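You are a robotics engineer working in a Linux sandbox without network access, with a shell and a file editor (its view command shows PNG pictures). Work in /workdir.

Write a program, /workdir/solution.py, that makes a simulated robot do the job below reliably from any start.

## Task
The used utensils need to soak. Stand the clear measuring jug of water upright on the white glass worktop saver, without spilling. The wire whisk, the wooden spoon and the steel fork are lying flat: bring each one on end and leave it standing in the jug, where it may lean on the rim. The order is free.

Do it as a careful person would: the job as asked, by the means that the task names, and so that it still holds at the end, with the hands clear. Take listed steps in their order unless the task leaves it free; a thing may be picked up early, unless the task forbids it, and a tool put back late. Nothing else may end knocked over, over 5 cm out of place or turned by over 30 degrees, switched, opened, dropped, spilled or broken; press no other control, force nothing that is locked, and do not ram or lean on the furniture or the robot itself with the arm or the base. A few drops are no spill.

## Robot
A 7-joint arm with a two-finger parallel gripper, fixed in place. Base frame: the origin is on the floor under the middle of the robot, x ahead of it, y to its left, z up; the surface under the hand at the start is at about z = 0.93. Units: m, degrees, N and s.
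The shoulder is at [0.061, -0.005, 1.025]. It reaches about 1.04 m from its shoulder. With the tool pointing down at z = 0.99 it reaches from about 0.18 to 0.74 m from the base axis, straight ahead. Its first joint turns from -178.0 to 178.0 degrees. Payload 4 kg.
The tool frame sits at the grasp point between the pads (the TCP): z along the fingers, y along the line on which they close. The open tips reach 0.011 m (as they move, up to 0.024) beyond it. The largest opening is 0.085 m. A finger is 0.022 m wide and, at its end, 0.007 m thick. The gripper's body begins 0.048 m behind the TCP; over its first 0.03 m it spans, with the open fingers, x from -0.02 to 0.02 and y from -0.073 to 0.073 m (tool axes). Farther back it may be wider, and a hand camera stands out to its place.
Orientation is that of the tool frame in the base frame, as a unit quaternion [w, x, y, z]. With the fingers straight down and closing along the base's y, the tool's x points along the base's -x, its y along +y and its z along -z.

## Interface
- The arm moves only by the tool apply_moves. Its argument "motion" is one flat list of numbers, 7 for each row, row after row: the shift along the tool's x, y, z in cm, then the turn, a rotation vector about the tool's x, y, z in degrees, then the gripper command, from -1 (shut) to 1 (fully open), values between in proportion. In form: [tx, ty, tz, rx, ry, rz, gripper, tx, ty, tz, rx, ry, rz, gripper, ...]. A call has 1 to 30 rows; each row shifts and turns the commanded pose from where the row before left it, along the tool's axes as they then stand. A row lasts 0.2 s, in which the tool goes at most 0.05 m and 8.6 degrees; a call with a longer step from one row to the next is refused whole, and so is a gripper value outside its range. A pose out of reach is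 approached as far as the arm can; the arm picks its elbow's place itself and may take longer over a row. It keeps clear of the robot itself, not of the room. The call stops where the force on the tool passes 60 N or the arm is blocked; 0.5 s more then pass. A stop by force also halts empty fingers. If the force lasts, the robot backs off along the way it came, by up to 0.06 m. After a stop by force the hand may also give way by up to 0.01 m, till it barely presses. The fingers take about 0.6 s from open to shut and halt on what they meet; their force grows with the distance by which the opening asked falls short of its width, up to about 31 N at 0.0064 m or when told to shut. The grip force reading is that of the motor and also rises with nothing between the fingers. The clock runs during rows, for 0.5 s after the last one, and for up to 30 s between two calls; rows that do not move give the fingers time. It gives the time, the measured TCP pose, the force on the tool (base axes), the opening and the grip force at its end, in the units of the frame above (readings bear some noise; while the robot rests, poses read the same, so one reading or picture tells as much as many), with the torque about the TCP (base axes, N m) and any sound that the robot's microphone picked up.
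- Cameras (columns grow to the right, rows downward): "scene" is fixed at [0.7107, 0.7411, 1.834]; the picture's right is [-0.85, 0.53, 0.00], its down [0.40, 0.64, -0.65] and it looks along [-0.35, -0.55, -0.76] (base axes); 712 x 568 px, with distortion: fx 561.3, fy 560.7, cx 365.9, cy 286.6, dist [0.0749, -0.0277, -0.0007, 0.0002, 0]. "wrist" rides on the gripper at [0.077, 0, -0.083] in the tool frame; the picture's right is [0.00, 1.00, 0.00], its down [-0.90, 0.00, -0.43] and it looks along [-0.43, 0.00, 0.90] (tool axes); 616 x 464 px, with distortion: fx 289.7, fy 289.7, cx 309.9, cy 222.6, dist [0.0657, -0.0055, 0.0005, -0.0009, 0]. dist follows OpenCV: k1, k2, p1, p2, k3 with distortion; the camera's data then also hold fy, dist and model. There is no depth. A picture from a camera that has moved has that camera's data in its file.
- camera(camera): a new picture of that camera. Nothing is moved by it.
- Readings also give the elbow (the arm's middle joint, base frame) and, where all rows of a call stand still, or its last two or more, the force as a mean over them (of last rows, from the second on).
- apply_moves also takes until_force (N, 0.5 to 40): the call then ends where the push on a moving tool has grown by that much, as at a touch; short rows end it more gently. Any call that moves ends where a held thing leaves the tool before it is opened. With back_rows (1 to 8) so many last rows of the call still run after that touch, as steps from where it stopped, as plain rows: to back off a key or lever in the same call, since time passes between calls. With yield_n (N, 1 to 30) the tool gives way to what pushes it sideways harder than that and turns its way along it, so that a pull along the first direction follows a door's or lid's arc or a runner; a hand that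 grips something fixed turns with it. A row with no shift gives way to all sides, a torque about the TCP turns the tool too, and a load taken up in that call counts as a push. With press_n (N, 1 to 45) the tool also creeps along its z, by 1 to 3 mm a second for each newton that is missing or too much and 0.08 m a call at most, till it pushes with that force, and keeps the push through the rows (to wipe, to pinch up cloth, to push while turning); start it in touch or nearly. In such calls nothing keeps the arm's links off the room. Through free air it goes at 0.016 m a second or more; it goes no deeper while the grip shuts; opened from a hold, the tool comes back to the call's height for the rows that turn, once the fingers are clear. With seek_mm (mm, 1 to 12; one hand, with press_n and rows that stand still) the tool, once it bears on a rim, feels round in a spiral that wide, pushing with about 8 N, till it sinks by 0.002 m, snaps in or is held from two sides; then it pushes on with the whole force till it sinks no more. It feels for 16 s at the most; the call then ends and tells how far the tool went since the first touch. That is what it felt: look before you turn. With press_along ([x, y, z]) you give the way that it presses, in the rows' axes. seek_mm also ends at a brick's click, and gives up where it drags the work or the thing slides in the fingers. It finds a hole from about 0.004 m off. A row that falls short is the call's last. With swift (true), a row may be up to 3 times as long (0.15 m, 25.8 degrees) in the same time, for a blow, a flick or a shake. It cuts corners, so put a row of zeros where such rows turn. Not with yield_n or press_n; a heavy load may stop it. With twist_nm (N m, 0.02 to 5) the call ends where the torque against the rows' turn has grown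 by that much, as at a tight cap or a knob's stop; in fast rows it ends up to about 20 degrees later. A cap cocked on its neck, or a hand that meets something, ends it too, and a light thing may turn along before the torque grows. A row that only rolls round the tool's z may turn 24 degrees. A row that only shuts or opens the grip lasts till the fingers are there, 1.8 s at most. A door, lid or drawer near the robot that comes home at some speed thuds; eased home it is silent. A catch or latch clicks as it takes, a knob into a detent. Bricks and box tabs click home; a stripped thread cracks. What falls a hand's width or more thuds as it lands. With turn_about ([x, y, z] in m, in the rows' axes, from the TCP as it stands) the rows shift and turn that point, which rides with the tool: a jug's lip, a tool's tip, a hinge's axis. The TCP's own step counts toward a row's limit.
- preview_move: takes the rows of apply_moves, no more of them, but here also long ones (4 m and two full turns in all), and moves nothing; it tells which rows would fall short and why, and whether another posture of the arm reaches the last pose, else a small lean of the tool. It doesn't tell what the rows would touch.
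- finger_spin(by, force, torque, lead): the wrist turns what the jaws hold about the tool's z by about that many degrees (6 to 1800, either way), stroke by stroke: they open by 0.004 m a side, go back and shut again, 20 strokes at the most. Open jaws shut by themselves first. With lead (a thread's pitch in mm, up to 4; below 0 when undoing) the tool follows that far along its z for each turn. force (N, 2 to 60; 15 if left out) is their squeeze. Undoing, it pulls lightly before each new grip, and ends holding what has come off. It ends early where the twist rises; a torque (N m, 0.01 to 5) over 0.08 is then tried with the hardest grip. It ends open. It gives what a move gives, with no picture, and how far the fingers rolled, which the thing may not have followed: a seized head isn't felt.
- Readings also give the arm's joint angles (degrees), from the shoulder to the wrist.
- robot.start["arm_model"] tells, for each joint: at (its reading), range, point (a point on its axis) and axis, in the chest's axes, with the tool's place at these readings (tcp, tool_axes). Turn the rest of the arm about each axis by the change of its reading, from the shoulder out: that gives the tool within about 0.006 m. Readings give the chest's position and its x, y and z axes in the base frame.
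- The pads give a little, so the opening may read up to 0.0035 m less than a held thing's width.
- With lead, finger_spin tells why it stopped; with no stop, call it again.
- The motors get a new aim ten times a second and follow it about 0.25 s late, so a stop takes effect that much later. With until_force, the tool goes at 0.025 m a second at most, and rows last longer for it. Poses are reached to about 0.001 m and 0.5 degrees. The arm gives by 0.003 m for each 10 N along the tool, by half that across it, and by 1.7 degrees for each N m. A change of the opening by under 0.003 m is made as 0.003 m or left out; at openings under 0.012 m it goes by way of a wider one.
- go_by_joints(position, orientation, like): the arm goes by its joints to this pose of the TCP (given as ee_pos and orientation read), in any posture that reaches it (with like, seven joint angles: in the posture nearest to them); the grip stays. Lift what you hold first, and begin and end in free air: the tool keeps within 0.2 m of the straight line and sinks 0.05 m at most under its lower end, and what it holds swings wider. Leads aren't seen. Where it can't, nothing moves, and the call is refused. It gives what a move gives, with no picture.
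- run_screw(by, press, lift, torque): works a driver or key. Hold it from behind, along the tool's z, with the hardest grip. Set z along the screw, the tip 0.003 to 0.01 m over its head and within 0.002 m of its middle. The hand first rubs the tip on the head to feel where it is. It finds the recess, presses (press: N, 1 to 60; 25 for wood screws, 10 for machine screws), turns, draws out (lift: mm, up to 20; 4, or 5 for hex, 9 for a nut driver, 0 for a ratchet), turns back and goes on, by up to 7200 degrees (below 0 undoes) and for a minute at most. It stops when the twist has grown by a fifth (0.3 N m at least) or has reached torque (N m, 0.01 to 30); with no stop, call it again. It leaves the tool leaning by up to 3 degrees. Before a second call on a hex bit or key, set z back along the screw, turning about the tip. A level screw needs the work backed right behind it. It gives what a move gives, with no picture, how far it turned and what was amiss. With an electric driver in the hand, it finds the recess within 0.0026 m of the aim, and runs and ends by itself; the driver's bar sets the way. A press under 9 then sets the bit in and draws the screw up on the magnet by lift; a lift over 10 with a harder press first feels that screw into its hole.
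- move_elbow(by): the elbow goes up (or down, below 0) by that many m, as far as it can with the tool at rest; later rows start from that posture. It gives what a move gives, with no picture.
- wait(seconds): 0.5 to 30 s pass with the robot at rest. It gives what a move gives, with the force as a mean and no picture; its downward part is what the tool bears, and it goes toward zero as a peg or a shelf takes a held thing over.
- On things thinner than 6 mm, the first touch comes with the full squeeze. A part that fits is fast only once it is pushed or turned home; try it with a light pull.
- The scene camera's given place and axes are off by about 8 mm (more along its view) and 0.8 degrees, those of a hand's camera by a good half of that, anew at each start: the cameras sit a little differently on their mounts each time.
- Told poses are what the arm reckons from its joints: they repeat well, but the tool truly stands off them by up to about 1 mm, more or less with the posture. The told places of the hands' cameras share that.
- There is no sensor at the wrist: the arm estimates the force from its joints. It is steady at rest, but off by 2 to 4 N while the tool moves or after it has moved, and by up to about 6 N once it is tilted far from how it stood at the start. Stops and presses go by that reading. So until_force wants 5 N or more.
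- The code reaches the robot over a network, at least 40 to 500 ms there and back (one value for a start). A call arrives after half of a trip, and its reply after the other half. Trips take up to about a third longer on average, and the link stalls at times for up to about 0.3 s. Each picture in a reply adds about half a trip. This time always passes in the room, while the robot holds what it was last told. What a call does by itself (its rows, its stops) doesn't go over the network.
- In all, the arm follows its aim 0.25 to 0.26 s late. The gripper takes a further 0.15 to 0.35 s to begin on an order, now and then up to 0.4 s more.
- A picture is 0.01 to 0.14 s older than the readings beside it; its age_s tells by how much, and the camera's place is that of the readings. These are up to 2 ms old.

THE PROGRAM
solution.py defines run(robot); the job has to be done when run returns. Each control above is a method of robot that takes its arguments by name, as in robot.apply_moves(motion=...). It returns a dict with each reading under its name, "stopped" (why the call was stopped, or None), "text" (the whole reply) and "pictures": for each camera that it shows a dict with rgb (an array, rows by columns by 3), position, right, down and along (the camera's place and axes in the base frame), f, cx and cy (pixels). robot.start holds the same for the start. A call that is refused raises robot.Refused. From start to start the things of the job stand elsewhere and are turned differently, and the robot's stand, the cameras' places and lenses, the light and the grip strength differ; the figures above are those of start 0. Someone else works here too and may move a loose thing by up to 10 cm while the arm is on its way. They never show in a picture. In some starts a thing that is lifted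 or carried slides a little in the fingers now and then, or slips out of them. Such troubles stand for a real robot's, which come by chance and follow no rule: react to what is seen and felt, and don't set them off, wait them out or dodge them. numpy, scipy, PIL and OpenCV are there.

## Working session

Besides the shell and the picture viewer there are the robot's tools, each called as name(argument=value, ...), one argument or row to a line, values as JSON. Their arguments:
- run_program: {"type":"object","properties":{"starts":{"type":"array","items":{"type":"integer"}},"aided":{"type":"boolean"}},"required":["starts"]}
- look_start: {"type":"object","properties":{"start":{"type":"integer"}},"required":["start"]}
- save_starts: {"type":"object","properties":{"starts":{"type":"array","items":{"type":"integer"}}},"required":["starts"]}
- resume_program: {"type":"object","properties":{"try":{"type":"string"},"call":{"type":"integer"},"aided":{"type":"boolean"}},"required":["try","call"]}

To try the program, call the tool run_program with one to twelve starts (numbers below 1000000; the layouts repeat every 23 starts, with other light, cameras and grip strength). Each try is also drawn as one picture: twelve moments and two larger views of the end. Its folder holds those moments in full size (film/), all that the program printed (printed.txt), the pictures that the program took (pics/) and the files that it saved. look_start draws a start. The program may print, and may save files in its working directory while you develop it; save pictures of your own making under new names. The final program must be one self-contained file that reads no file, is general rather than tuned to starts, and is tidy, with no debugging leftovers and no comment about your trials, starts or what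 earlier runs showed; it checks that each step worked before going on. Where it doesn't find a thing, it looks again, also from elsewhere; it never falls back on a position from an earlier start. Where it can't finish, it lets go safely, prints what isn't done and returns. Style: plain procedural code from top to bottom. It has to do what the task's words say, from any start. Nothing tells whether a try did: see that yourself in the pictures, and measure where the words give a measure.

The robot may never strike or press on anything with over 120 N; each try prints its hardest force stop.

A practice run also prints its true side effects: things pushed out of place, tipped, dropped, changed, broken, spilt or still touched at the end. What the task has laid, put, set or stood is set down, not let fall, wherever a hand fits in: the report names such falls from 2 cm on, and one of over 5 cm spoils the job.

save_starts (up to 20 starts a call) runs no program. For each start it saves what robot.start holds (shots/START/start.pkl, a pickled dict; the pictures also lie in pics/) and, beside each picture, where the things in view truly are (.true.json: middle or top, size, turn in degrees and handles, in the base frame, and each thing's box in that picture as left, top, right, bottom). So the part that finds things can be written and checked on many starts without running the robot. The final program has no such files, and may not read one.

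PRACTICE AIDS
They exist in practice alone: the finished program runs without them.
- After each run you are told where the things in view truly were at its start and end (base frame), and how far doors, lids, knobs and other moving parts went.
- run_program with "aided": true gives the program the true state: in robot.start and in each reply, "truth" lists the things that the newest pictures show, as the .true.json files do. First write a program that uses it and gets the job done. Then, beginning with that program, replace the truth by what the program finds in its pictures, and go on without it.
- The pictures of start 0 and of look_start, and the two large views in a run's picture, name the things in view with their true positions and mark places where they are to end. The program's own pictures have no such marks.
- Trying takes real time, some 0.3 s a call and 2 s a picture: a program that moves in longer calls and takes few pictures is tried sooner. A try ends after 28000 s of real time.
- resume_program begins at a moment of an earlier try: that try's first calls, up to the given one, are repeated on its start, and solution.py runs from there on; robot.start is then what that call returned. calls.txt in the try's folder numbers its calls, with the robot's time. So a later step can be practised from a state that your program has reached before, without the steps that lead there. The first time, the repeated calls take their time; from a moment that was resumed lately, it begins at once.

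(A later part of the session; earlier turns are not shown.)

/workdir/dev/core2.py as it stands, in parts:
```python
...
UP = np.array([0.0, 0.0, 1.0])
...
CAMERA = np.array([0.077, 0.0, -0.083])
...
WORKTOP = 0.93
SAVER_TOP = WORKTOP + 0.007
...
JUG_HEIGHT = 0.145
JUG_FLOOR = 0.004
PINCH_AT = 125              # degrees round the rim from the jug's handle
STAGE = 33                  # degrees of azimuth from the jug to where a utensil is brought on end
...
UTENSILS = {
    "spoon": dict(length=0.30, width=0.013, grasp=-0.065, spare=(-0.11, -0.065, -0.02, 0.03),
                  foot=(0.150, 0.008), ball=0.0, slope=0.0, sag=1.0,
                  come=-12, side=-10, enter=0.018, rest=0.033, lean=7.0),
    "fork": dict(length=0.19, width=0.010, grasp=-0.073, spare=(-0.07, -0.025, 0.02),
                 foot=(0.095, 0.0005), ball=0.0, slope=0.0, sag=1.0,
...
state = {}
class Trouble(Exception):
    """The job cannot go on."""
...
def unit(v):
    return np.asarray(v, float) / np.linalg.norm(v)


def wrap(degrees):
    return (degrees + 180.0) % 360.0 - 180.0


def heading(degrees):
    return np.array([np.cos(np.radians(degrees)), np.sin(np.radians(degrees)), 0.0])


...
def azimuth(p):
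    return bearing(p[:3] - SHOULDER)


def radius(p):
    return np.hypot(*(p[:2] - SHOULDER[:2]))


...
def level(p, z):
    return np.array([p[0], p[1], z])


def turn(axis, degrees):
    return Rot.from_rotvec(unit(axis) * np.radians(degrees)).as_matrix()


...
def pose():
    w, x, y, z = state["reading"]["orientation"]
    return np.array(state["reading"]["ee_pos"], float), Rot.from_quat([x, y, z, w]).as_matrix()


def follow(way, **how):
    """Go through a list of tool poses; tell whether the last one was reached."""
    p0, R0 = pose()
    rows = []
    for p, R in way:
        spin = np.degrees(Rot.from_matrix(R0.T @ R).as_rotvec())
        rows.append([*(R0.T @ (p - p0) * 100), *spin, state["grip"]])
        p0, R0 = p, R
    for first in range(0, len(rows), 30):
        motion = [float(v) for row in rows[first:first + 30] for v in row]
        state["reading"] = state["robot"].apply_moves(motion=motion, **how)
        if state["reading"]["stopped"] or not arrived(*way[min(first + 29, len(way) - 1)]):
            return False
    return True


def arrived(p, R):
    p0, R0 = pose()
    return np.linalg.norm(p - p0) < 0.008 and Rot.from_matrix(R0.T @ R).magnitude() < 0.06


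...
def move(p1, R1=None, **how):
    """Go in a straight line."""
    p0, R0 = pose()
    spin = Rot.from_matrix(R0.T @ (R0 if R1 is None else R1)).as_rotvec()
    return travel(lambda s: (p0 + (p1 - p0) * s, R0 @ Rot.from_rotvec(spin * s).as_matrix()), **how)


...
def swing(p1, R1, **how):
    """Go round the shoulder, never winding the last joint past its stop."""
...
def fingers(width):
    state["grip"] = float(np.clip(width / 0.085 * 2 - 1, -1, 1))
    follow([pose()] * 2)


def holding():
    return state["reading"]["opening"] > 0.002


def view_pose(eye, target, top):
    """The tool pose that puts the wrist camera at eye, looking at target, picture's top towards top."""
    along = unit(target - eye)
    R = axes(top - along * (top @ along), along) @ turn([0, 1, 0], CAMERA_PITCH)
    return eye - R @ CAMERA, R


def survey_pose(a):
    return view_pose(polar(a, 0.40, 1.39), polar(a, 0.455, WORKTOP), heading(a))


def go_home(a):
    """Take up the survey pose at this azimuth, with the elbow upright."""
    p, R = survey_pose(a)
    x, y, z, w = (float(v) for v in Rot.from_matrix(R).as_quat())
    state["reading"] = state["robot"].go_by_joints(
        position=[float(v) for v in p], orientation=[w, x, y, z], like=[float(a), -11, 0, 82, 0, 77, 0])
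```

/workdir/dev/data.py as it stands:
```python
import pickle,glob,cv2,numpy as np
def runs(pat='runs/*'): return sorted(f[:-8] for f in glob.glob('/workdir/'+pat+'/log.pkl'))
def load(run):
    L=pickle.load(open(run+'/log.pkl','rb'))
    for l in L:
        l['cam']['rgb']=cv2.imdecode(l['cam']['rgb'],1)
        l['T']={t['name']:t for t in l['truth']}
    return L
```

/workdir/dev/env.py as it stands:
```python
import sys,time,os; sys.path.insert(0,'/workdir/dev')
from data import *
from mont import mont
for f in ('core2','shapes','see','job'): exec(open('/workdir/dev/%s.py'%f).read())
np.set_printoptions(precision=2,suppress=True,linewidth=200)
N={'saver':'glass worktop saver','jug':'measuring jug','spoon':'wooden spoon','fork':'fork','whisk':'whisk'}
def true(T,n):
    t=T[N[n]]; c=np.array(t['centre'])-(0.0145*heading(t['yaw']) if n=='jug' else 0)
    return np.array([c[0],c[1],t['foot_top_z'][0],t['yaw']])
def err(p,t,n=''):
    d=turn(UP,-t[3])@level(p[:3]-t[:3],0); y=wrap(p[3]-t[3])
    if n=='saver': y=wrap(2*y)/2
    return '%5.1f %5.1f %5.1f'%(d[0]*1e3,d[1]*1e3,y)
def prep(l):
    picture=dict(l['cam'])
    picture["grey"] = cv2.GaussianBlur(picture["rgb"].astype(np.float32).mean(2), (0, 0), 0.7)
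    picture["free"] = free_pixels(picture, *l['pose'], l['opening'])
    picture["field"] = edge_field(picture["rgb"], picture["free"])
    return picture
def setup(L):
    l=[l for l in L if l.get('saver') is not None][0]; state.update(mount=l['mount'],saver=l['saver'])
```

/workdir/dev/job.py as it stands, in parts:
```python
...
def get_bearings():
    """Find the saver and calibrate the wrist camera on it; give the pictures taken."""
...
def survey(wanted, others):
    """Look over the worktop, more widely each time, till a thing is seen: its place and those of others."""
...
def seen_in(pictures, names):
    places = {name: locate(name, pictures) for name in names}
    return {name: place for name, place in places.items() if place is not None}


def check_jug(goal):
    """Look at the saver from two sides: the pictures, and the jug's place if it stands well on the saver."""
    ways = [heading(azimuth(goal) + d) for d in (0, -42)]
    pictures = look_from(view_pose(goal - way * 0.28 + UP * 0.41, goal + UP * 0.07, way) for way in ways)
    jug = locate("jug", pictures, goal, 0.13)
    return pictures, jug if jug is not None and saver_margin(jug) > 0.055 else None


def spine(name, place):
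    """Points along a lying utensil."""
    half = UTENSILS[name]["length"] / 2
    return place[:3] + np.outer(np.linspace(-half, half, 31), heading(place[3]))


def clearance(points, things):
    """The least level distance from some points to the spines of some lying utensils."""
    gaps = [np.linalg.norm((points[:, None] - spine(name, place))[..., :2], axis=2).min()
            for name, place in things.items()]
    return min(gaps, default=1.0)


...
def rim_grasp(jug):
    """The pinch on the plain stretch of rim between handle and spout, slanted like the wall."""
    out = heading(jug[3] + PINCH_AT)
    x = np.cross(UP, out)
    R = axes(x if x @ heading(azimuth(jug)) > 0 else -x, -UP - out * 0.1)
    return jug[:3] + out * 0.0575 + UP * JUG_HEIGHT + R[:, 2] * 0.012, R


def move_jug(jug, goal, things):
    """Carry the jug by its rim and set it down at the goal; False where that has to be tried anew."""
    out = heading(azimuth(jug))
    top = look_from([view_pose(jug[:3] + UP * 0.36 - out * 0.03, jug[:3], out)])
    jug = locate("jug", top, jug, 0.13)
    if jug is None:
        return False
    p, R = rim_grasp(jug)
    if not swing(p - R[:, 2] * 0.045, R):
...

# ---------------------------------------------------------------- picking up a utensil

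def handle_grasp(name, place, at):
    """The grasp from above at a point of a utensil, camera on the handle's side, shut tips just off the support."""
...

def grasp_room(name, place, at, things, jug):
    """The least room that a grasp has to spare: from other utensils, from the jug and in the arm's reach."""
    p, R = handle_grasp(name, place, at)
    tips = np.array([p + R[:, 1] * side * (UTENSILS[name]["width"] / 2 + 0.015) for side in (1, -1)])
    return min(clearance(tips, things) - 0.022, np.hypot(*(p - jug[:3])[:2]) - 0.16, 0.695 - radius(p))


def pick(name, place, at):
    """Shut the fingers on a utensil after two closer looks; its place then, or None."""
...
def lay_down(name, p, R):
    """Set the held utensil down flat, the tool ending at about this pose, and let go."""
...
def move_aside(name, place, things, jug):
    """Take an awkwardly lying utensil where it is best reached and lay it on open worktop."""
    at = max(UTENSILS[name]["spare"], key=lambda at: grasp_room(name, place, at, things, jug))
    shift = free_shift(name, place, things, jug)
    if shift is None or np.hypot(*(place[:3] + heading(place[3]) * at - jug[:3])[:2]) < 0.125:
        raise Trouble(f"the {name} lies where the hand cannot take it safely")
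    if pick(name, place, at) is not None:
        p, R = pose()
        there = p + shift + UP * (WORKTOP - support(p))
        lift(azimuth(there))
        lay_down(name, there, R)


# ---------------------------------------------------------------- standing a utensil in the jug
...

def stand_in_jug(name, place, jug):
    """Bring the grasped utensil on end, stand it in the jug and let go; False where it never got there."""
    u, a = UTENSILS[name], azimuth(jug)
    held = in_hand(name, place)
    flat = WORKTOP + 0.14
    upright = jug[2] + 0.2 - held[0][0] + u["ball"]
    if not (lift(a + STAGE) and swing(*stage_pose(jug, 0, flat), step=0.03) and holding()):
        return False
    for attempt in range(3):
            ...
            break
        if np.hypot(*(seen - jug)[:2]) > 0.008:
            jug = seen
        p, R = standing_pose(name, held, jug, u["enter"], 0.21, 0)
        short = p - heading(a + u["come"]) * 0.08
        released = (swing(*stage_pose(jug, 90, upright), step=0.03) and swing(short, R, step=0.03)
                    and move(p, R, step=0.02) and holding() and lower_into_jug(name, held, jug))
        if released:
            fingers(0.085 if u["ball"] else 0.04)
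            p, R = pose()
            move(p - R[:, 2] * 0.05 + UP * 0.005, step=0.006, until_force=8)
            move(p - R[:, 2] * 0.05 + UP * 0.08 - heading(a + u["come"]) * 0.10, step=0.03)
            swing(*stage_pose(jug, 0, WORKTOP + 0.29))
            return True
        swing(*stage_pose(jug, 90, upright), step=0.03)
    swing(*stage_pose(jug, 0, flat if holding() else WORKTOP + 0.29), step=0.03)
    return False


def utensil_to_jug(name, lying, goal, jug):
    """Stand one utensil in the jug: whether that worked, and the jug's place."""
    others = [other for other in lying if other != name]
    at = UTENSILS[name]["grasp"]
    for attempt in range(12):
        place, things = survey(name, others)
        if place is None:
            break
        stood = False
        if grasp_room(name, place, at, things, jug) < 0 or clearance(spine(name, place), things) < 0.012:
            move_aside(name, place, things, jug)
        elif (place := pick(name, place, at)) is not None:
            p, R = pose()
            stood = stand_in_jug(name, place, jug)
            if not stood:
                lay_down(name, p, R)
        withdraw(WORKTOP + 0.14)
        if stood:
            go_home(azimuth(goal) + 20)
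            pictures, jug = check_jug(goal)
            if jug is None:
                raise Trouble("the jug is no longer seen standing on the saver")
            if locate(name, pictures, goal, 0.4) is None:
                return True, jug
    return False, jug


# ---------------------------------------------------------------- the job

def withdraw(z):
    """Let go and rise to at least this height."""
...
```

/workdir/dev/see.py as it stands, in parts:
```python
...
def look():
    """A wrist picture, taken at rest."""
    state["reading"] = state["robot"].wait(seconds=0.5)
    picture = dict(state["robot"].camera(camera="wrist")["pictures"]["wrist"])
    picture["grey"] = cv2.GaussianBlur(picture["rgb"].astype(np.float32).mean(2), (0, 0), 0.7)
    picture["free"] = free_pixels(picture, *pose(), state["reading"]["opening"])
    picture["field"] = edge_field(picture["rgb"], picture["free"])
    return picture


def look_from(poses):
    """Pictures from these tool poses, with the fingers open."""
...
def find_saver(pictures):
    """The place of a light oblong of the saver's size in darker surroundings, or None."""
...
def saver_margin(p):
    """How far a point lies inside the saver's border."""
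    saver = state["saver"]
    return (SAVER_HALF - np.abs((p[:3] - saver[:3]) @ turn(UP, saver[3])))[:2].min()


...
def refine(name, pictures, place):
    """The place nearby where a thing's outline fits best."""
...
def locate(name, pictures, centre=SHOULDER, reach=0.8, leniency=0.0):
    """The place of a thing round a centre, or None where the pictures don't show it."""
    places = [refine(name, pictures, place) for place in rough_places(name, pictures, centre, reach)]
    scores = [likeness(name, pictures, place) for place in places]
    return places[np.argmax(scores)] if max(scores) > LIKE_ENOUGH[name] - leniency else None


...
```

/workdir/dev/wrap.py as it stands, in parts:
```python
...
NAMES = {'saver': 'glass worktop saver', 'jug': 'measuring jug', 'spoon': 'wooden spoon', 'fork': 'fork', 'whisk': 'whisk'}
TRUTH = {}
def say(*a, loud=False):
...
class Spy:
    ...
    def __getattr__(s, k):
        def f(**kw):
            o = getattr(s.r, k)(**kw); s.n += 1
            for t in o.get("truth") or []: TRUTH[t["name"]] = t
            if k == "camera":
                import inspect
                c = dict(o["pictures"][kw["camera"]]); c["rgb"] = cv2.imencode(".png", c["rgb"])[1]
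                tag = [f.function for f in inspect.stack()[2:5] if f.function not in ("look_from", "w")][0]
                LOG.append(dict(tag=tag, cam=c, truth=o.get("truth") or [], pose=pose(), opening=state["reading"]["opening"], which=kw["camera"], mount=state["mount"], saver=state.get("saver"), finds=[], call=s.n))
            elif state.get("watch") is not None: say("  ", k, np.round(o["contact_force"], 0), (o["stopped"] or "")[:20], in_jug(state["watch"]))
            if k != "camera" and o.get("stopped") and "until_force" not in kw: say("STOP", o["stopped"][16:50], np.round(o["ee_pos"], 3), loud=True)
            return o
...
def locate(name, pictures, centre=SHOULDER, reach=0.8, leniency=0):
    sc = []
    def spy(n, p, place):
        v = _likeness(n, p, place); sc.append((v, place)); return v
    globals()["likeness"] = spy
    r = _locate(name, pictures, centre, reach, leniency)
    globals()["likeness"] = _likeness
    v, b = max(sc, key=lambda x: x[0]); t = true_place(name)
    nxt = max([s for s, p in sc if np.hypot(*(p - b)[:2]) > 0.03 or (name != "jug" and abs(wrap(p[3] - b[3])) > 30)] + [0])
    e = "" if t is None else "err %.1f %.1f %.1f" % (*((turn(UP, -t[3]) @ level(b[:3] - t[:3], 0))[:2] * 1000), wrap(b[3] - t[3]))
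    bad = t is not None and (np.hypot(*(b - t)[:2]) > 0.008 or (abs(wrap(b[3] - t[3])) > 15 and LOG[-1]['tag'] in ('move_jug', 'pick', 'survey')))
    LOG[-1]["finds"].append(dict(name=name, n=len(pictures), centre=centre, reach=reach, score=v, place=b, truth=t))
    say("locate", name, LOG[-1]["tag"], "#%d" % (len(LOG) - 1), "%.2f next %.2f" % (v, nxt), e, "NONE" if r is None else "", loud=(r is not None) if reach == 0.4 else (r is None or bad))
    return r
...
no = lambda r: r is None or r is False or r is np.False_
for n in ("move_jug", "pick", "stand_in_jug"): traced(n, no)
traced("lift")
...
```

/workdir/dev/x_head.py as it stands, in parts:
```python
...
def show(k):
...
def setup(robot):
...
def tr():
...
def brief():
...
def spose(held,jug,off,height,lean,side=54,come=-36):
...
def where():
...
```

resume_program(
  try="019_start1",
  call=179,
  aided=true,
)

```text
start 1: the program ran to its end; ended at 433 s after 45 calls; force stops 0; side effects: none; picture: runs/028_start1/film.png
truly, at the start (base frame, m): measuring jug middle [0.295, -0.063, 1.002], turned 49.0 degrees; glass worktop saver middle [0.668, -0.225, 0.933], turned -179.0 degrees; whisk middle [0.495, 0.117, 0.957], turned 10.0 degrees; wooden spoon middle [0.448, 0.354, 0.938], turned 180.0 degrees; fork middle [0.323, 0.595, 0.935], turned -155.0 degrees
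truly, at the end (base frame, m): measuring jug middle [0.681, -0.217, 1.009], turned 33.0 degrees; glass worktop saver middle [0.668, -0.225, 0.933], turned -179.0 degrees; whisk middle [0.704, -0.194, 1.087], turned -140.0 degrees; wooden spoon middle [0.712, -0.254, 1.087], turned 137.0 degrees; fork middle [0.662, -0.177, 1.035], turned -80.0 degrees; blind slat middle [0.945, -0.14, 1.2], turned to 0.0 degrees (shut -2.0, open 62.0); blind slat middle [0.945, -0.14, 1.244], turned to 0.0 degrees (shut -2.0, open 62.0); blind slat middle [0.945, -0.14, 1.288], turned to 0.0 degrees (shut -2.0, open 62.0); blind slat middle [0.945, -0.14, 1.332], turned to 0.0 degrees (shut -2.0, open 62.0); blind slat middle [0.945, -0.14, 1.376], turned to 0.0 degrees (shut -2.0, open 62.0); blind slat middle [0.945, -0.14, 1.42], turned to 0.0 degrees (shut -2.0, open 62.0); blind slat middle [0.945, -0.14, 1.464], turned to 0.0 degrees (shut -2.0, open 62.0); chopping board middle [0.821, -0.555, 1.096], turned 180.0 degrees; blind slat middle [0.945, -0.14, 1.508], turned to 0.0 degrees (shut -2.0, open 62.0)
truly, parts that move: blind slat turns from -2 (shut) to 62 (open) degrees: 0 at the start, 0 to 0 on the way, 0 at the end; blind slat turns from -2 (shut) to 62 (open) degrees: 0 at the start, 0 to 0 on the way, 0 at the end; blind slat turns from -2 (shut) to 62 (open) degrees: 0 at the start, 0 to 0 on the way, 0 at the end; blind slat turns from -2 (shut) to 62 (open) degrees: 0 at the start, 0 to 0 on the way, 0 at the end; blind slat turns from -2 (shut) to 62 (open) degrees: 0 at the start, 0 to 0 on the way, 0 at the end; blind slat turns from -2 (shut) to 62 (open) degrees: 0 at the start, 0 to 0 on the way, 0 at the end; blind slat turns from -2 (shut) to 62 (open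) degrees: 0 at the start, 0 to 0 on the way, 0 at the end; blind slat turns from -2 (shut) to 62 (open) degrees: 0 at the start, 0 to 0 on the way, 0 at the end
start 389.2 0.0205 [-4.  5. -5.]  | wo r51 a-9 z2..299 L12 | fo r49 a119 z3..193 | wh r35 a65 z-4..284 L27 [-4. -1. 11.] 
open 0.0851 390.9 L41/b26a51[ 11 -27   3] sp80 | 391.7 L41/b26a51[ 11 -27   3] sp80 | 392.6 L41/b26a51[ 11 -27   3] sp80 | 393.4 L41/b26a51[ 11 -27   3] sp80 | 394.3 L42/b26a50[  9 -27   4] sp80 | 395.1 L32/b-5a45[-13 -12  11] sp80 | 396.0 L32/b-5a45[-13 -12  11] sp80 | 396.8 L32/b-5a45[-13 -12  11] sp80
near 0.0851 400.3 L32/b-5a45[-12  26   0] sp80 | 401.2 L32/b-5a45[-12  26   0] sp80 | 402.0 L32/b-5a45[-12  26   0] sp80 | 402.9 L32/b-5a45[-12  26   0] sp80
touch upper 0.0851 405.6 L33/b-4a44[-12  32   0] sp79 | 406.4 L33/b-4a44[-12  32   0] sp79 | 407.3 L33/b-4a44[-12  32   0] sp79 | 408.1 L33/b-4a44[-12  32   0] sp79
away 0.0851 411.4 L32/b-5a44[-12   0   0] sp79 | 412.3 L32/b-5a44[-12   0   0] sp79 | 413.1 L32/b-5a44[-12   0   0] sp79 | 414.0 L32/b-5a44[-12   0   0] sp79 | 414.9 L32/b-5a44[-12   0   0] sp79 | 415.7 L32/b-5a44[-12   0   0] sp79 | 416.6 L32/b-5a44[-12   0   0] sp79 | 417.4 L32/b-5a44[-12   0   0] sp79
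touch lower 0.0851 421.5 L31/b-4a43[-11 -32   0] sp79 | 422.4 L31/b-4a43[-11 -32   0] sp79 | 423.2 L30/b-5a43[-11 -31   0] sp79 | 424.1 L31/b-4a43[-11 -32   0] sp79 | 424.9 L31/b-4a43[-11 -32   0] sp79
away 0.0851 427.4 L42/b28a46[10 -7  1] sp79 | 428.3 L42/b28a46[10 -7  1] sp79 | 429.1 L42/b28a46[10 -7  1] sp79 | 430.0 L42/b28a46[10 -7  1] sp79 | 430.8 L42/b28a46[10 -7  1] sp79 | 431.7 L42/b28a46[10 -7  1] sp79 | 432.5 L42/b28a46[10 -7  1] sp79 | 433.4 L42/b28a46[10 -7  1] sp79
```

```bash
cd /workdir; cat dev/core2.py dev/x_head.py > solution.py; cat >> solution.py <<'E'
def run(robot):
    setup(robot)
    def full():
        jug,c,ax=tr(); p,R=pose(); T={t['name']:t for t in state["reading"]['truth']}
        return brief()+where()+" r%.0f lo%.0f"%(np.hypot(*(c-jug[:3])[:2])*1000,(T['whisk']['foot_top_z'][0]-jug[2])*1000)+" sp%d"%T['wooden spoon']['tilt']
    def obs(tag,n=4):
        o=[]
        for i in range(n): follow([pose()]); o.append(full())
        print(tag,state['reading']['opening'],np.round(state['reading']['contact_force']),' | '.join(o))
    jug,c,ax=tr(); p,R=pose(); held=R.T@(c-ax*0.1-p),R.T@ax
    for lean,off,h in ((32,-.019,-.006),(31,-.019,-.006),(29,-.019,-.005),(27,-.019,-.004),(25,-.019,-.004),(32,-.019,-.006)):
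        move(*spose(held,jug,off,h,lean,side=50),step=0.003,turn_step=2); obs('held %d'%lean,1)
        fingers(0.028); obs('   loose',3)
        fingers(0)
        jug,c,ax=tr(); p,R=pose(); held=R.T@(c-ax*0.1-p),R.T@ax
E
```

```text
(no output)
```

resume_program(
  try="019_start1",
  call=179,
  aided=true,
)

```text
start 1: the program ran to its end; ended at 446 s after 45 calls; force stops 1, the hardest at 62 N; side effects: whisk is still touched; jug is still touched; picture: runs/029_start1/film.png
truly, at the start (base frame, m): measuring jug middle [0.295, -0.063, 1.002], turned 49.0 degrees; glass worktop saver middle [0.668, -0.225, 0.933], turned -179.0 degrees; whisk middle [0.495, 0.117, 0.957], turned 10.0 degrees; wooden spoon middle [0.448, 0.354, 0.938], turned 180.0 degrees; fork middle [0.323, 0.595, 0.935], turned -155.0 degrees
truly, at the end (base frame, m): measuring jug middle [0.672, -0.252, 1.009], turned 35.0 degrees; glass worktop saver middle [0.668, -0.225, 0.933], turned -179.0 degrees; whisk middle [0.691, -0.226, 1.084], turned -136.0 degrees; wooden spoon middle [0.704, -0.281, 1.081], turned 121.0 degrees; fork middle [0.641, -0.222, 1.034], turned -110.0 degrees; blind slat middle [0.945, -0.14, 1.2], turned to 0.0 degrees (shut -2.0, open 62.0); blind slat middle [0.945, -0.14, 1.244], turned to 0.0 degrees (shut -2.0, open 62.0); blind slat middle [0.945, -0.14, 1.288], turned to 0.0 degrees (shut -2.0, open 62.0); blind slat middle [0.945, -0.14, 1.332], turned to 0.0 degrees (shut -2.0, open 62.0); chopping board middle [0.821, -0.555, 1.096], turned 180.0 degrees; blind slat middle [0.945, -0.14, 1.376], turned to 0.0 degrees (shut -2.0, open 62.0); lower microwave door middle [0.475, -0.564, 1.062], turned to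 0.0 degrees (shut 0.0, open 100.0); blind slat middle [0.945, -0.14, 1.42], turned to 0.0 degrees (shut -2.0, open 62.0); upper microwave door middle [0.514, -0.566, 1.314], turned to 0.0 degrees (shut 0.0, open 100.0); blind slat middle [0.945, -0.14, 1.464], turned to 0.0 degrees (shut -2.0, open 62.0)
truly, parts that move: blind slat turns from -2 (shut) to 62 (open) degrees: 0 at the start, 0 to 0 on the way, 0 at the end; blind slat turns from -2 (shut) to 62 (open) degrees: 0 at the start, 0 to 0 on the way, 0 at the end; blind slat turns from -2 (shut) to 62 (open) degrees: 0 at the start, 0 to 0 on the way, 0 at the end; blind slat turns from -2 (shut) to 62 (open) degrees: 0 at the start, 0 to 0 on the way, 0 at the end; blind slat turns from -2 (shut) to 62 (open) degrees: 0 at the start, 0 to 0 on the way, 0 at the end; blind slat turns from -2 (shut) to 62 (open) degrees: 0 at the start, 0 to 0 on the way, 0 at the end; blind slat turns from -2 (shut) to 62 (open) degrees: 0 at the start, 0 to 0 on the way, 0 at the end; blind slat turns from -2 (shut) to 62 (open) degrees: 0 at the start, 0 to 0 on the way, 0 at the end
start 389.2 0.0205 [-4.  5. -5.]  | wo r51 a-9 z2..299 L12 | fo r49 a119 z3..193 | wh r35 a65 z-4..284 L27 [-4. -1. 11.] 
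held 32 0.0205 [-4.  6.  0.] L31/b-4a49 r35 lo-11 sp80
   loose 0.0281 [-4.  6. -4.] L41/b29a46 r41 lo22 sp80 | L41/b32a46 r43 lo25 sp80 | L41/b33a46 r43 lo26 sp80
held 31 0.0196 [-1.  9. 17.] L32/b5a47 r34 lo-2 sp80
   loose 0.0281 [-4.  4. -5.] L38/b27a44 r40 lo21 sp80 | L39/b29a42 r41 lo23 sp80 | L39/b29a42 r41 lo22 sp80
held 29 0.0196 [-1. 13. 17.] L29/b-6a50 r36 lo-13 sp81
   loose 0.0288 [-6.  5. -4.] L43/b33a52 r50 lo26 sp79 | L42/b33a51 r50 lo27 sp79 | L41/b28a51 r48 lo22 sp79
held 27 0.02 [ 1. 12. 39.] L26/b12a50 r47 lo5 sp79
   loose 0.0288 [-4.  5. -3.] L41/b31a53 r47 lo24 sp79 | L40/b29a52 r47 lo23 sp79 | L41/b29a50 r46 lo22 sp79
held 25 0.0212 [-7.  4. -4.] L25/b12a48 r48 lo6 sp73
   loose 0.0281 [-5.  5. -3.] L40/b29a53 r46 lo22 sp70 | L40/b29a53 r46 lo22 sp70 | L40/b29a53 r46 lo22 sp70
held 32 0.0207 [-5. 16. 29.] L32/b17a48 r48 lo9 sp80
   loose 0.0281 [-6.  5. -4.] L41/b26a53 r48 lo19 sp81 | L40/b23a53 r47 lo16 sp82 | L40/b21a53 r46 lo15 sp82
```

```bash
cd /workdir; cat dev/core2.py dev/x_head.py > solution.py; cat >> solution.py <<'E'
def run(robot):
    setup(robot)
    def full():
        jug,c,ax=tr(); p,R=pose()
        return brief()+where()+" r%.0f y%.0f"%(np.hypot(*(c-jug[:3])[:2])*1000,(R.T@(c+ax*0.085-p))[1]*1000)
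    def obs(tag,n):
        o=[];t0=state['reading']['time']
        last=full(); o.append(last)
        for i in range(n):
            follow([pose()]); f=full()
            if f!=last: o.append("%.0fs %s"%(state['reading']['time']-t0,f))
            last=f
            if tr()[2][2]>np.cos(np.radians(34)) and i>1: break
        print(tag,' | '.join(o[:2]+o[2:][-2:]))
    p,R=pose()
    state['grip']=1.0; follow([pose()]); obs('open',12)
    for k in range(16):
        jug,c,ax=tr()
        if ax[2]>np.cos(np.radians(35)):
            h=R.T@(c+ax*0.085-p)
            move(p+R@np.array([0,h[1]+0.040,h[2]-0.003]),R,step=0.004); move(p+R@np.array([0,0,0]),R,step=0.015); obs('provoke',14)
        else:
            move(p+R@np.array([0,0.012,0]),R,step=0.003); s=full(); move(p,R,step=0.006); obs('nudge '+s+' ->',14)
    show('end')
E
```

```text
(no output)
```

resume_program(
  try="019_start1",
  call=179,
  aided=true,
)

```text
start 1: the program ran to its end; ended at 491 s after 91 calls; force stops 0; side effects: spilled 3 ml or g; something was spilt; picture: runs/030_start1/film.png
truly, at the start (base frame, m): measuring jug middle [0.295, -0.063, 1.002], turned 49.0 degrees; glass worktop saver middle [0.668, -0.225, 0.933], turned -179.0 degrees; whisk middle [0.495, 0.117, 0.957], turned 10.0 degrees; wooden spoon middle [0.448, 0.354, 0.938], turned 180.0 degrees; fork middle [0.323, 0.595, 0.935], turned -155.0 degrees
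truly, at the end (base frame, m): measuring jug middle [0.681, -0.217, 1.009], turned 34.0 degrees; glass worktop saver middle [0.668, -0.225, 0.933], turned -179.0 degrees; whisk middle [0.692, -0.2, 1.064], turned -136.0 degrees; wooden spoon middle [0.71, -0.255, 1.087], turned 134.0 degrees; fork middle [0.662, -0.177, 1.035], turned -80.0 degrees; blind slat middle [0.945, -0.14, 1.2], turned to 0.0 degrees (shut -2.0, open 62.0); blind slat middle [0.945, -0.14, 1.244], turned to 0.0 degrees (shut -2.0, open 62.0); blind slat middle [0.945, -0.14, 1.288], turned to 0.0 degrees (shut -2.0, open 62.0); blind slat middle [0.945, -0.14, 1.332], turned to 0.0 degrees (shut -2.0, open 62.0); blind slat middle [0.945, -0.14, 1.376], turned to 0.0 degrees (shut -2.0, open 62.0); blind slat middle [0.945, -0.14, 1.42], turned to 0.0 degrees (shut -2.0, open 62.0); blind slat middle [0.945, -0.14, 1.464], turned to 0.0 degrees (shut -2.0, open 62.0); chopping board middle [0.821, -0.555, 1.096], turned 180.0 degrees; blind slat middle [0.945, -0.14, 1.508], turned to 0.0 degrees (shut -2.0, open 62.0)
truly, parts that move: blind slat turns from -2 (shut) to 62 (open) degrees: 0 at the start, 0 to 0 on the way, 0 at the end; blind slat turns from -2 (shut) to 62 (open) degrees: 0 at the start, 0 to 0 on the way, 0 at the end; blind slat turns from -2 (shut) to 62 (open) degrees: 0 at the start, 0 to 0 on the way, 0 at the end; blind slat turns from -2 (shut) to 62 (open) degrees: 0 at the start, 0 to 0 on the way, 0 at the end; blind slat turns from -2 (shut) to 62 (open) degrees: 0 at the start, 0 to 0 on the way, 0 at the end; blind slat turns from -2 (shut) to 62 (open) degrees: 0 at the start, 0 to 0 on the way, 0 at the end; blind slat turns from -2 (shut) to 62 (open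) degrees: 0 at the start, 0 to 0 on the way, 0 at the end; blind slat turns from -2 (shut) to 62 (open) degrees: 0 at the start, 0 to 0 on the way, 0 at the end
start 389.2 0.0205 [-4.  5. -5.]  | wo r51 a-9 z2..299 L12 | fo r49 a119 z3..193 | wh r35 a65 z-4..284 L27 [-4. -1. 11.] 
open L41/b26a51 r47 y-27 | 3s L42/b26a50 r45 y-27 | 4s L32/b-5a45 r33 y-12
provoke L32/b-6a46 r34 y-13 | 2s L32/b-6a46 r34 y-12 | 3s L32/b-6a46 r34 y-13
provoke L41/b26a49 r47 y-27 | 2s L32/b-5a45 r33 y-12
provoke L48/b44a44 r49 y-36 | 1s L47/b42a43 r49 y-35 | 2s L32/b-6a49 r34 y-13
provoke L43/b31a53 r48 y-28 | 1s L41/b25a52 r46 y-25 | 2s L32/b-6a47 r34 y-13
provoke L43/b31a50 r47 y-28 | 1s L33/b-5a43 r33 y-12
provoke L44/b32a48 r48 y-31 | 1s L32/b-6a46 r34 y-13
provoke L42/b27a50 r47 y-27 | 1s L41/b26a49 r47 y-27 | 2s L33/b-5a45 r33 y-12
provoke L42/b29a49 r47 y-28 | 2s L32/b-7a47 r35 y-12
provoke L41/b26a49 r47 y-28 | 3s L38/b12a48 r42 y-23 | 4s L33/b-5a43 r33 y-13
provoke L45/b36a47 r49 y-33 | 1s L32/b-6a46 r33 y-11 | 2s L32/b-6a46 r34 y-12
provoke L43/b30a50 r47 y-28 | 1s L43/b30a50 r47 y-29 | 2s L33/b-5a43 r33 y-12
provoke L44/b32a48 r48 y-30 | 1s L43/b31a47 r47 y-30 | 2s L32/b-6a46 r34 y-12
provoke L42/b27a49 r46 y-28 | 2s L33/b-5a43 r33 y-13
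provoke L43/b31a47 r47 y-29 | 1s L43/b31a47 r47 y-30 | 2s L32/b-6a46 r34 y-13
provoke L42/b27a49 r46 y-27 | 2s L33/b-5a43 r33 y-12
provoke L43/b31a47 r47 y-30 | 1s L43/b31a47 r47 y-31 | 2s L32/b-6a46 r34 y-13
end 491.0 0.0851 [-5.  4. -4.]  | wo r51 a-16 z1..299 L13 | fo r49 a119 z3..193 | wh r34 a68 z-13..267 L32 [-17. -13.   7.]
```

```bash
cd /workdir; tail -2 runs/028_start1/calls.txt; cat dev/core2.py dev/x_head.py > solution.py; cat >> solution.py <<'E'
def run(robot):
    setup(robot)
    def full():
        jug,c,ax=tr(); p,R=pose()
        return brief()+where()+" r%.0f y%.0f"%(np.hypot(*(c-jug[:3])[:2])*1000,(R.T@(c+ax*0.085-p))[1]*1000)
    state['grip']=1.0
    state['reading']=robot.wait(seconds=10); print(full())
    p,R=pose()
    for k in range(4):
        jug,c,ax=tr(); h=R.T@(c+ax*0.085-p)
        if ax[2]>np.cos(np.radians(35)): break
        move(p+R@np.array([0,h[1]+0.040,h[2]-0.003]),R,step=0.003); s=full(); move(p+R@np.array([0,h[1]+0.02,0]),R,step=0.006); s+=' -> '+full()
        state['reading']=robot.wait(seconds=5); print(s,'->',full())
E
```

```text
223 432.5 s apply_moves
224 433.4 s apply_moves
```

resume_program(
  try="028_start1",
  call=224,
  aided=true,
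)

```text
start 1: the program ran to its end; ended at 446 s after 4 calls; force stops 0; side effects: none; picture: runs/031_start1/film.png
truly, at the start (base frame, m): measuring jug middle [0.295, -0.063, 1.002], turned 49.0 degrees; glass worktop saver middle [0.668, -0.225, 0.933], turned -179.0 degrees; whisk middle [0.495, 0.117, 0.957], turned 10.0 degrees; wooden spoon middle [0.448, 0.354, 0.938], turned 180.0 degrees; fork middle [0.323, 0.595, 0.935], turned -155.0 degrees
truly, at the end (base frame, m): measuring jug middle [0.681, -0.217, 1.009], turned 33.0 degrees; glass worktop saver middle [0.668, -0.225, 0.933], turned -179.0 degrees; whisk middle [0.693, -0.201, 1.064], turned -138.0 degrees; wooden spoon middle [0.712, -0.254, 1.087], turned 137.0 degrees; fork middle [0.662, -0.177, 1.035], turned -80.0 degrees; blind slat middle [0.945, -0.14, 1.2], turned to 0.0 degrees (shut -2.0, open 62.0); blind slat middle [0.945, -0.14, 1.244], turned to 0.0 degrees (shut -2.0, open 62.0); blind slat middle [0.945, -0.14, 1.288], turned to 0.0 degrees (shut -2.0, open 62.0); blind slat middle [0.945, -0.14, 1.332], turned to 0.0 degrees (shut -2.0, open 62.0); blind slat middle [0.945, -0.14, 1.376], turned to 0.0 degrees (shut -2.0, open 62.0); blind slat middle [0.945, -0.14, 1.42], turned to 0.0 degrees (shut -2.0, open 62.0); blind slat middle [0.945, -0.14, 1.464], turned to 0.0 degrees (shut -2.0, open 62.0); chopping board middle [0.821, -0.555, 1.096], turned 180.0 degrees; blind slat middle [0.945, -0.14, 1.508], turned to 0.0 degrees (shut -2.0, open 62.0)
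truly, parts that move: blind slat turns from -2 (shut) to 62 (open) degrees: 0 at the start, 0 to 0 on the way, 0 at the end; blind slat turns from -2 (shut) to 62 (open) degrees: 0 at the start, 0 to 0 on the way, 0 at the end; blind slat turns from -2 (shut) to 62 (open) degrees: 0 at the start, 0 to 0 on the way, 0 at the end; blind slat turns from -2 (shut) to 62 (open) degrees: 0 at the start, 0 to 0 on the way, 0 at the end; blind slat turns from -2 (shut) to 62 (open) degrees: 0 at the start, 0 to 0 on the way, 0 at the end; blind slat turns from -2 (shut) to 62 (open) degrees: 0 at the start, 0 to 0 on the way, 0 at the end; blind slat turns from -2 (shut) to 62 (open) degrees: 0 at the start, 0 to 0 on the way, 0 at the end; blind slat turns from -2 (shut) to 62 (open) degrees: 0 at the start, 0 to 0 on the way, 0 at the end
start 435.0 0.0851 [-4.  5. -4.]  | wo r52 a-14 z1..300 L12 | fo r48 a118 z3..193 | wh r47 a62 z21..279 L42 [ 6. -6.  0.] 
L32/b-6a46 r34 y9
```

```bash
cd /workdir; cat dev/core2.py dev/x_head.py > solution.py; cat >> solution.py <<'E'
def run(robot):
    setup(robot)
    def full():
        jug,c,ax=tr(); p,R=pose()
        return brief()+" y%.0f"%((R.T@(c+ax*0.085-p))[1]*1000)
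    def sunk(): return tr()[2][2]>np.cos(np.radians(35))
    def obs(n=14):
        t0=state['reading']['time']
        for i in range(n):
            if sunk() and i>0: break
            follow([pose()])
        return "%.0fs %s"%(state['reading']['time']-t0,full())
    p,R=pose()
    for k in range(10):
        if k==0: state['grip']=1.0; follow([pose()])
        else:
            jug,c,ax=tr(); h=R.T@(c+ax*0.085-p)
            move(p+R@np.array([0,h[1]+0.040,h[2]-0.003]),R,step=0.004); move(p,R,step=0.015)
        s=full(); fingers(0.06); s+=' | shut '+full(); fingers(0.085); s+=' | open '+full()+' | '+obs()
        fingers(0.06); s+=' | shut '+full(); fingers(0.085); s+=' | open '+full()
        print(s)
    show('end')
E
```

```text
(no output)
```

resume_program(
  try="019_start1",
  call=179,
  aided=true,
)

```text
start 1: the program ran to its end; ended at 573 s after 137 calls; force stops 0; side effects: none; picture: runs/032_start1/film.png
truly, at the start (base frame, m): measuring jug middle [0.295, -0.063, 1.002], turned 49.0 degrees; glass worktop saver middle [0.668, -0.225, 0.933], turned -179.0 degrees; whisk middle [0.495, 0.117, 0.957], turned 10.0 degrees; wooden spoon middle [0.448, 0.354, 0.938], turned 180.0 degrees; fork middle [0.323, 0.595, 0.935], turned -155.0 degrees
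truly, at the end (base frame, m): measuring jug middle [0.681, -0.217, 1.009], turned 34.0 degrees; glass worktop saver middle [0.668, -0.225, 0.933], turned -179.0 degrees; whisk middle [0.694, -0.243, 1.067], turned 146.0 degrees; wooden spoon middle [0.705, -0.261, 1.088], turned 119.0 degrees; fork middle [0.665, -0.197, 1.036], turned 80.0 degrees; blind slat middle [0.945, -0.14, 1.2], turned to 0.0 degrees (shut -2.0, open 62.0); blind slat middle [0.945, -0.14, 1.244], turned to 0.0 degrees (shut -2.0, open 62.0); blind slat middle [0.945, -0.14, 1.288], turned to 0.0 degrees (shut -2.0, open 62.0); blind slat middle [0.945, -0.14, 1.332], turned to 0.0 degrees (shut -2.0, open 62.0); blind slat middle [0.945, -0.14, 1.376], turned to 0.0 degrees (shut -2.0, open 62.0); blind slat middle [0.945, -0.14, 1.42], turned to 0.0 degrees (shut -2.0, open 62.0); blind slat middle [0.945, -0.14, 1.464], turned to 0.0 degrees (shut -2.0, open 62.0); chopping board middle [0.821, -0.555, 1.096], turned 180.0 degrees; blind slat middle [0.945, -0.14, 1.508], turned to 0.0 degrees (shut -2.0, open 62.0)
truly, parts that move: blind slat turns from -2 (shut) to 62 (open) degrees: 0 at the start, 0 to 0 on the way, 0 at the end; blind slat turns from -2 (shut) to 62 (open) degrees: 0 at the start, 0 to 0 on the way, 0 at the end; blind slat turns from -2 (shut) to 62 (open) degrees: 0 at the start, 0 to 0 on the way, 0 at the end; blind slat turns from -2 (shut) to 62 (open) degrees: 0 at the start, 0 to 0 on the way, 0 at the end; blind slat turns from -2 (shut) to 62 (open) degrees: 0 at the start, 0 to 0 on the way, 0 at the end; blind slat turns from -2 (shut) to 62 (open) degrees: 0 at the start, 0 to 0 on the way, 0 at the end; blind slat turns from -2 (shut) to 62 (open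) degrees: 0 at the start, 0 to 0 on the way, 0 at the end; blind slat turns from -2 (shut) to 62 (open) degrees: 0 at the start, 0 to 0 on the way, 0 at the end
start 389.2 0.0205 [-4.  5. -5.]  | wo r51 a-9 z2..299 L12 | fo r49 a119 z3..193 | wh r35 a65 z-4..284 L27 [-4. -1. 11.] 
L41/b26 y-27 | shut L39/b24 y-20 | open L41/b26 y-27 | 1s L33/b-5 y-12 | shut L33/b-5 y-12 | open L33/b-5 y-12
L47/b41 y-34 | shut L36/b1 y-7 | open L36/b1 y-7 | 12s L36/b1 y-7 | shut L36/b1 y-7 | open L36/b1 y-7
L35/b2 y-2 | shut L35/b2 y-1 | open L35/b2 y-1 | 12s L35/b2 y-1 | shut L35/b2 y-1 | open L35/b2 y-1
L35/b1 y11 | shut L35/b1 y11 | open L35/b1 y11 | 12s L35/b1 y11 | shut L35/b1 y11 | open L35/b1 y11
L35/b1 y14 | shut L35/b1 y14 | open L35/b1 y14 | 12s L35/b1 y14 | shut L35/b1 y14 | open L35/b1 y14
L35/b1 y18 | shut L35/b1 y17 | open L35/b1 y17 | 12s L35/b1 y17 | shut L35/b1 y17 | open L35/b1 y17
L35/b1 y20 | shut L35/b1 y20 | open L35/b1 y20 | 1s L35/b1 y20 | shut L35/b1 y20 | open L35/b1 y20
L34/b-1 y23 | shut L34/b-1 y23 | open L34/b-1 y23 | 1s L34/b-1 y23 | shut L34/b-1 y23 | open L34/b-1 y23
L34/b-1 y23 | shut L34/b-1 y24 | open L34/b-1 y24 | 1s L34/b-1 y24 | shut L34/b-1 y24 | open L34/b-1 y24
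L34/b-2 y24 | shut L34/b-2 y24 | open L34/b-2 y24 | 1s L34/b-2 y24 | shut L34/b-2 y24 | open L34/b-2 y24
end 573.0 0.0851 [-4.  5. -3.]  | wo r51 a-25 z0..301 L12 | fo r28 a118 z4..194 | wh r31 a-15 z-15..276 L34 [-37.  24.  72.]
```

```bash
cd /workdir
python3 - <<'E'
import re
p='/workdir/dev/core2.py'; s=open(p).read()
s=s.replace('''def follow(way, **how):
    """Go through a list of tool poses; tell whether the last one was reached."""''','''def follow(way, per_call=30, **how):
    """Go through a list of tool poses; tell whether the last one was reached."""''')
s=s.replace('''    for first in range(0, len(rows), 30):
        motion = [float(v) for row in rows[first:first + 30] for v in row]
        state["reading"] = state["robot"].apply_moves(motion=motion, **how)
        if state["reading"]["stopped"] or not arrived(*way[min(first + 29, len(way) - 1)]):''','''    for first in range(0, len(rows), per_call):
        motion = [float(v) for row in rows[first:first + per_call] for v in row]
        state["reading"] = state["robot"].apply_moves(motion=motion, **how)
        if state["reading"]["stopped"] or not arrived(*way[:first + per_call][-1]):''')
s=s.replace('''def holding():''','''def pause(seconds):
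    state["reading"] = state["robot"].wait(seconds=seconds)


def holding():''')
s=s.replace('''PINCH_AT = 125 ''','''JUG_MARGIN = 0.06           # how far the jug's axis has to be inside the saver's border
PINCH_AT = 125 ''')
s=s.replace("come=-12, side=-10, enter=0.018,","come=-12, side=-10, enter=0.010,")
open(p,'w').write(s)
p='/workdir/dev/see.py'; s=open(p).read()
s=s.replace('''    state["reading"] = state["robot"].wait(seconds=0.5)\n''','''    pause(0.5)\n''')
open(p,'w').write(s)
p='/workdir/dev/job.py'; s=open(p).read()
def sub(a,b):
    global s
    assert s.count(a)==1,(s.count(a),a); s=s.replace(a,b)
a=s.index('def check_jug'); b=s.index('def spine')
s=s[:a]+'''def check_jug(spot):
    """Look at a spot on the saver from two sides: the pictures, and the jug's place if it is seen there."""
    ways = [heading(azimuth(spot) + d) for d in (0, -42)]
    pictures = look_from(view_pose(spot - way * 0.28 + UP * 0.41, spot + UP * 0.07, way) for way in ways)
    saver = find_saver(pictures)
    if saver is not None and np.hypot(*(saver - state["saver"])[:2]) > 0.015:
        state["saver"] = saver
    return pictures, locate("jug", pictures, spot, 0.13)


'''+s[b:]
a=s.index('def move_jug'); b=s.index('# ---------------------------------------------------------------- picking up')
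s=s[:a]+'''def pinch_jug(jug):
    """Shut the fingers on the jug's rim after two closer looks; its place then, or None."""
    out = heading(azimuth(jug))
    top = look_from([view_pose(jug[:3] + UP * 0.36 - out * 0.03, jug[:3], out)])
    jug = locate("jug", top, jug, 0.13)
    if jug is None:
        return None
    p, R = rim_grasp(jug)
    if not swing(p - R[:, 2] * 0.045, R):
        return None
    close = [look()]
    again = locate("jug", close, jug, 0.04)
    if again is None or np.hypot(*(again - jug)[:2]) > 0.006:
        return None
    jug = refine("jug", top + close, jug)
    fingers(0.04)
    if not move(*rim_grasp(jug), step=0.005, until_force=8):
        return None
    fingers(0)
    return jug if holding() else None


def carry_jug(jug, goal, things):
    """Carry the pinched jug low and by feel, and set it down: at the goal, or short of it where it sinks or catches."""
    p, R = pose()
    Q = turn(UP, azimuth(goal) + 178 - jug[3] - PINCH_AT)      # the pinched side ends towards the robot
    whisk_in_way = clearance(np.linspace(jug[:3], goal, 20), things) < 0.085
    high = p + UP * (0.065 if whisk_in_way else 0.022)
    carried = (move(high, R, step=0.005) and holding()
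               and swing(level(goal + Q @ (p - jug[:3]), high[2]), Q @ R, step=0.015, turn_step=4,
                         per_call=6, until_force=7))
    if holding():
        if not carried:
            move(pose()[0] + unit(level(jug[:3] - goal, 0)) * 0.02, step=0.004)
        move(level(pose()[0], p[2] - jug[2] + WORKTOP - 0.004), step=0.002, until_force=7)
    fingers(0.04)
    p, R = pose()
    move(p - R[:, 2] * 0.06, step=0.015)
    return carried and move(p - R[:, 2] * 0.06 + UP * 0.04 - heading(azimuth(goal)) * 0.15)


def jug_to_saver(jug, things):
    """See to it that the jug stands well on the saver; give its place there."""
    for attempt in range(10):
        if jug is None:
            jug, things = survey("jug", ["whisk"])
        if jug is None:
            raise Trouble("the jug is not found")
        spot = jug[:3]
        if saver_margin(jug) < JUG_MARGIN:
            spot = level(state["saver"], SAVER_TOP)
            spot -= heading(azimuth(spot)) * np.clip(radius(spot) - 0.68, 0, 0.075)
            jug = pinch_jug(jug)
            if jug is None or not carry_jug(jug, spot, things):
                withdraw(WORKTOP + JUG_HEIGHT + 0.07)
                jug = None
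                continue
        jug = check_jug(spot)[1]
        if jug is not None and saver_margin(jug) >= JUG_MARGIN:
            return jug
    raise Trouble("the jug could not be stood on the saver")


'''+s[b:]
sub('''    return min(clearance(tips, things) - 0.022, np.hypot(*(p - jug[:3])[:2]) - 0.16, 0.695 - radius(p))
''','''    return min(clearance(tips, things) - 0.022, room_beside(jug, p, R) - 0.035, 0.695 - radius(p))
''')
sub('''def grasp_room(''','''def room_beside(jug, p, R):
    """The room that the hand and its camera leave round the jug."""
    return min(np.hypot(*(p - jug[:3])[:2]) - 0.125, np.hypot(*(p + R @ CAMERA - jug[:3])[:2]) - 0.105)


def grasp_room(''')
sub('''    """Take an awkwardly lying utensil where it is best reached and lay it on open worktop."""''','''    """Take an awkwardly lying utensil where it is best reached and lay it on open worktop; False if that is unsafe."""''')
sub('''    if shift is None or np.hypot(*(place[:3] + heading(place[3]) * at - jug[:3])[:2]) < 0.125:
        raise Trouble(f"the {name} lies where the hand cannot take it safely")
''','''    if shift is None or room_beside(jug, *handle_grasp(name, place, at)) < 0:
        return False
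''')
sub('''        lay_down(name, there, R)
''','''        lay_down(name, there, R)
    return True
''')
sub('''def stand_in_jug(''','''def let_sink():
    """Give the whisk's ball time to sink; the lower finger stirs the handle only where it still hangs out flat."""
    p, R = pose()
    for nudge in range(2):
        pause(6)
        move(p + R[:, 1] * np.sign(R[2, 1]) * 0.012, R, step=0.003)
        move(p, R, step=0.006)
    pause(6)


def stand_in_jug(''')
sub('''            fingers(0.085 if u["ball"] else 0.04)
''','''            fingers(0.085 if u["ball"] else 0.04)
            if u["ball"]:
                let_sink()
''')
a=s.index('def utensil_to_jug'); b=s.index('# ---------------------------------------------------------------- the job')
s=s[:a]+'''def utensil_to_jug(name, lying, jug):
    """Stand one utensil in the jug: whether that worked, and the jug's place."""
    others = [other for other in lying if other != name]
    at = UTENSILS[name]["grasp"]
    for attempt in range(14):
        place, things = survey(name, others)
        if place is None:
            print(f"The {name} is not seen lying anywhere within reach.")
            break
        stood = False
        if grasp_room(name, place, at, things, jug) < 0 or clearance(spine(name, place), things) < 0.012:
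            if not move_aside(name, place, things, jug):
                print(f"The {name} lies where the hand cannot take it safely.")
                break
        elif (place := pick(name, place, at)) is not None:
            p, R = pose()
            stood = stand_in_jug(name, place, jug)
            if not stood:
                lay_down(name, p, R)
        withdraw(WORKTOP + 0.14)
        if stood:
            go_home(azimuth(jug) + 20)
            pictures, jug = check_jug(jug[:3])
            if jug is None or saver_margin(jug) < JUG_MARGIN - 0.01:
                jug = jug_to_saver(jug, {})
            if locate(name, pictures, jug, 0.4) is None:
                return True, jug
    return False, jug


'''+s[b:]
a=s.index('def run(')
s=s[:a]+'''def give_up():
    """Set down whatever is still held, and let go."""
    if state["grip"] == -1 and holding():
        move(level(pose()[0], WORKTOP + 0.02), step=0.005, until_force=8)
    withdraw(WORKTOP + 0.2)


def run(robot):
    state.update(robot=robot, reading=robot.start, grip=1.0, mount=np.zeros(6))
    todo = ["jug", *UTENSILS]
    try:
        pictures = get_bearings()
        jug = jug_to_saver(locate("jug", pictures), seen_in(pictures, ["whisk"]))
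        todo.remove("jug")
        for name in UTENSILS:
            done, jug = utensil_to_jug(name, todo, jug)
            if done:
                todo.remove(name)
        swing(*survey_pose(azimuth(jug) + 20))
    except (Trouble, robot.Refused) as trouble:
        print("Stopped:", trouble)
        give_up()
    print("Not done: " + ", ".join(todo) if todo else "Done: the jug is on the saver with all three utensils in it.")
'''
open(p,'w').write(s)
p='/workdir/dev/wrap.py'; s=open(p).read()
sub('for n in ("move_jug", "pick", "stand_in_jug")','for n in ("pinch_jug", "carry_jug", "pick", "stand_in_jug")')
sub("in ('move_jug', 'pick', 'survey')","in ('pinch_jug', 'pick', 'survey')")
sub('''            if k != "camera" and o.get("stopped")''','''            if kw.get("until_force") == 7 and state.get("watch") is None: say("   F", o["contact_force"], o["opening"], TRUTH.get(NAMES["jug"], {}).get("tilt"), (o["stopped"] or "")[:20])
            if k != "camera" and o.get("stopped")''')
open(p,'w').write(s)
E
cat > dev/t15.py <<'E'
exec(open('/workdir/dev/env.py').read())
for r in runs('runs/01[89]*'):
    L=load(r); setup(L); ks=[k for k,l in enumerate(L) if l['tag']=='check_jug'][::2]; o=''
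    for k in ks:
        P=[prep(L[k]),prep(L[k+1])]; t0=time.process_time(); f=find_saver(P)
        o+=' | '+('None' if f is None else err(f,true(L[k]['T'],'saver'),'saver'))
    print(r[-12:],o,'%.1fs'%(time.process_time()-t0))
E
python3 dev/t15.py
```

```text
/018_start10  |   1.1   1.9   1.0 |   1.1   1.9   1.0 0.2s
s/018_start3  |   3.0  -0.1  -1.0 |   3.0  -0.1  -1.0 0.2s
s/018_start5  |   3.0  -0.1  -1.0 |   3.0  -0.1  -1.0 |   3.0  -0.1  -1.0 0.2s
s/019_start1  |   3.0  -0.1  -1.0 |   3.0  -0.1  -1.0 |   3.0  -0.1  -1.0 |   3.0  -0.1  -1.0 0.2s
/019_start11  |   3.0  -0.1  -1.0 |   3.0  -0.1  -1.0 |   3.0  -0.1  -1.0 |   3.0  -0.1  -1.0 0.2s
s/019_start2  |   3.0  -0.1  -1.0 |   3.0  -0.1  -1.0 |   3.0  -0.1  -1.0 |   3.0  -0.1  -1.0 0.2s
s/019_start6  |  -1.0  -2.0   0.0 |  -1.0  -2.0   0.0 |  -1.0  -2.0   0.0 |  -1.0  -2.0   0.0 0.2s
s/019_start7  |  -0.7  -2.1   1.0 0.2s
s/019_start8  |   3.0  -0.1  -1.0 |   3.0  -0.1  -1.0 |   3.0  -0.1  -1.0 |   3.0  -0.1  -1.0 0.2s
```

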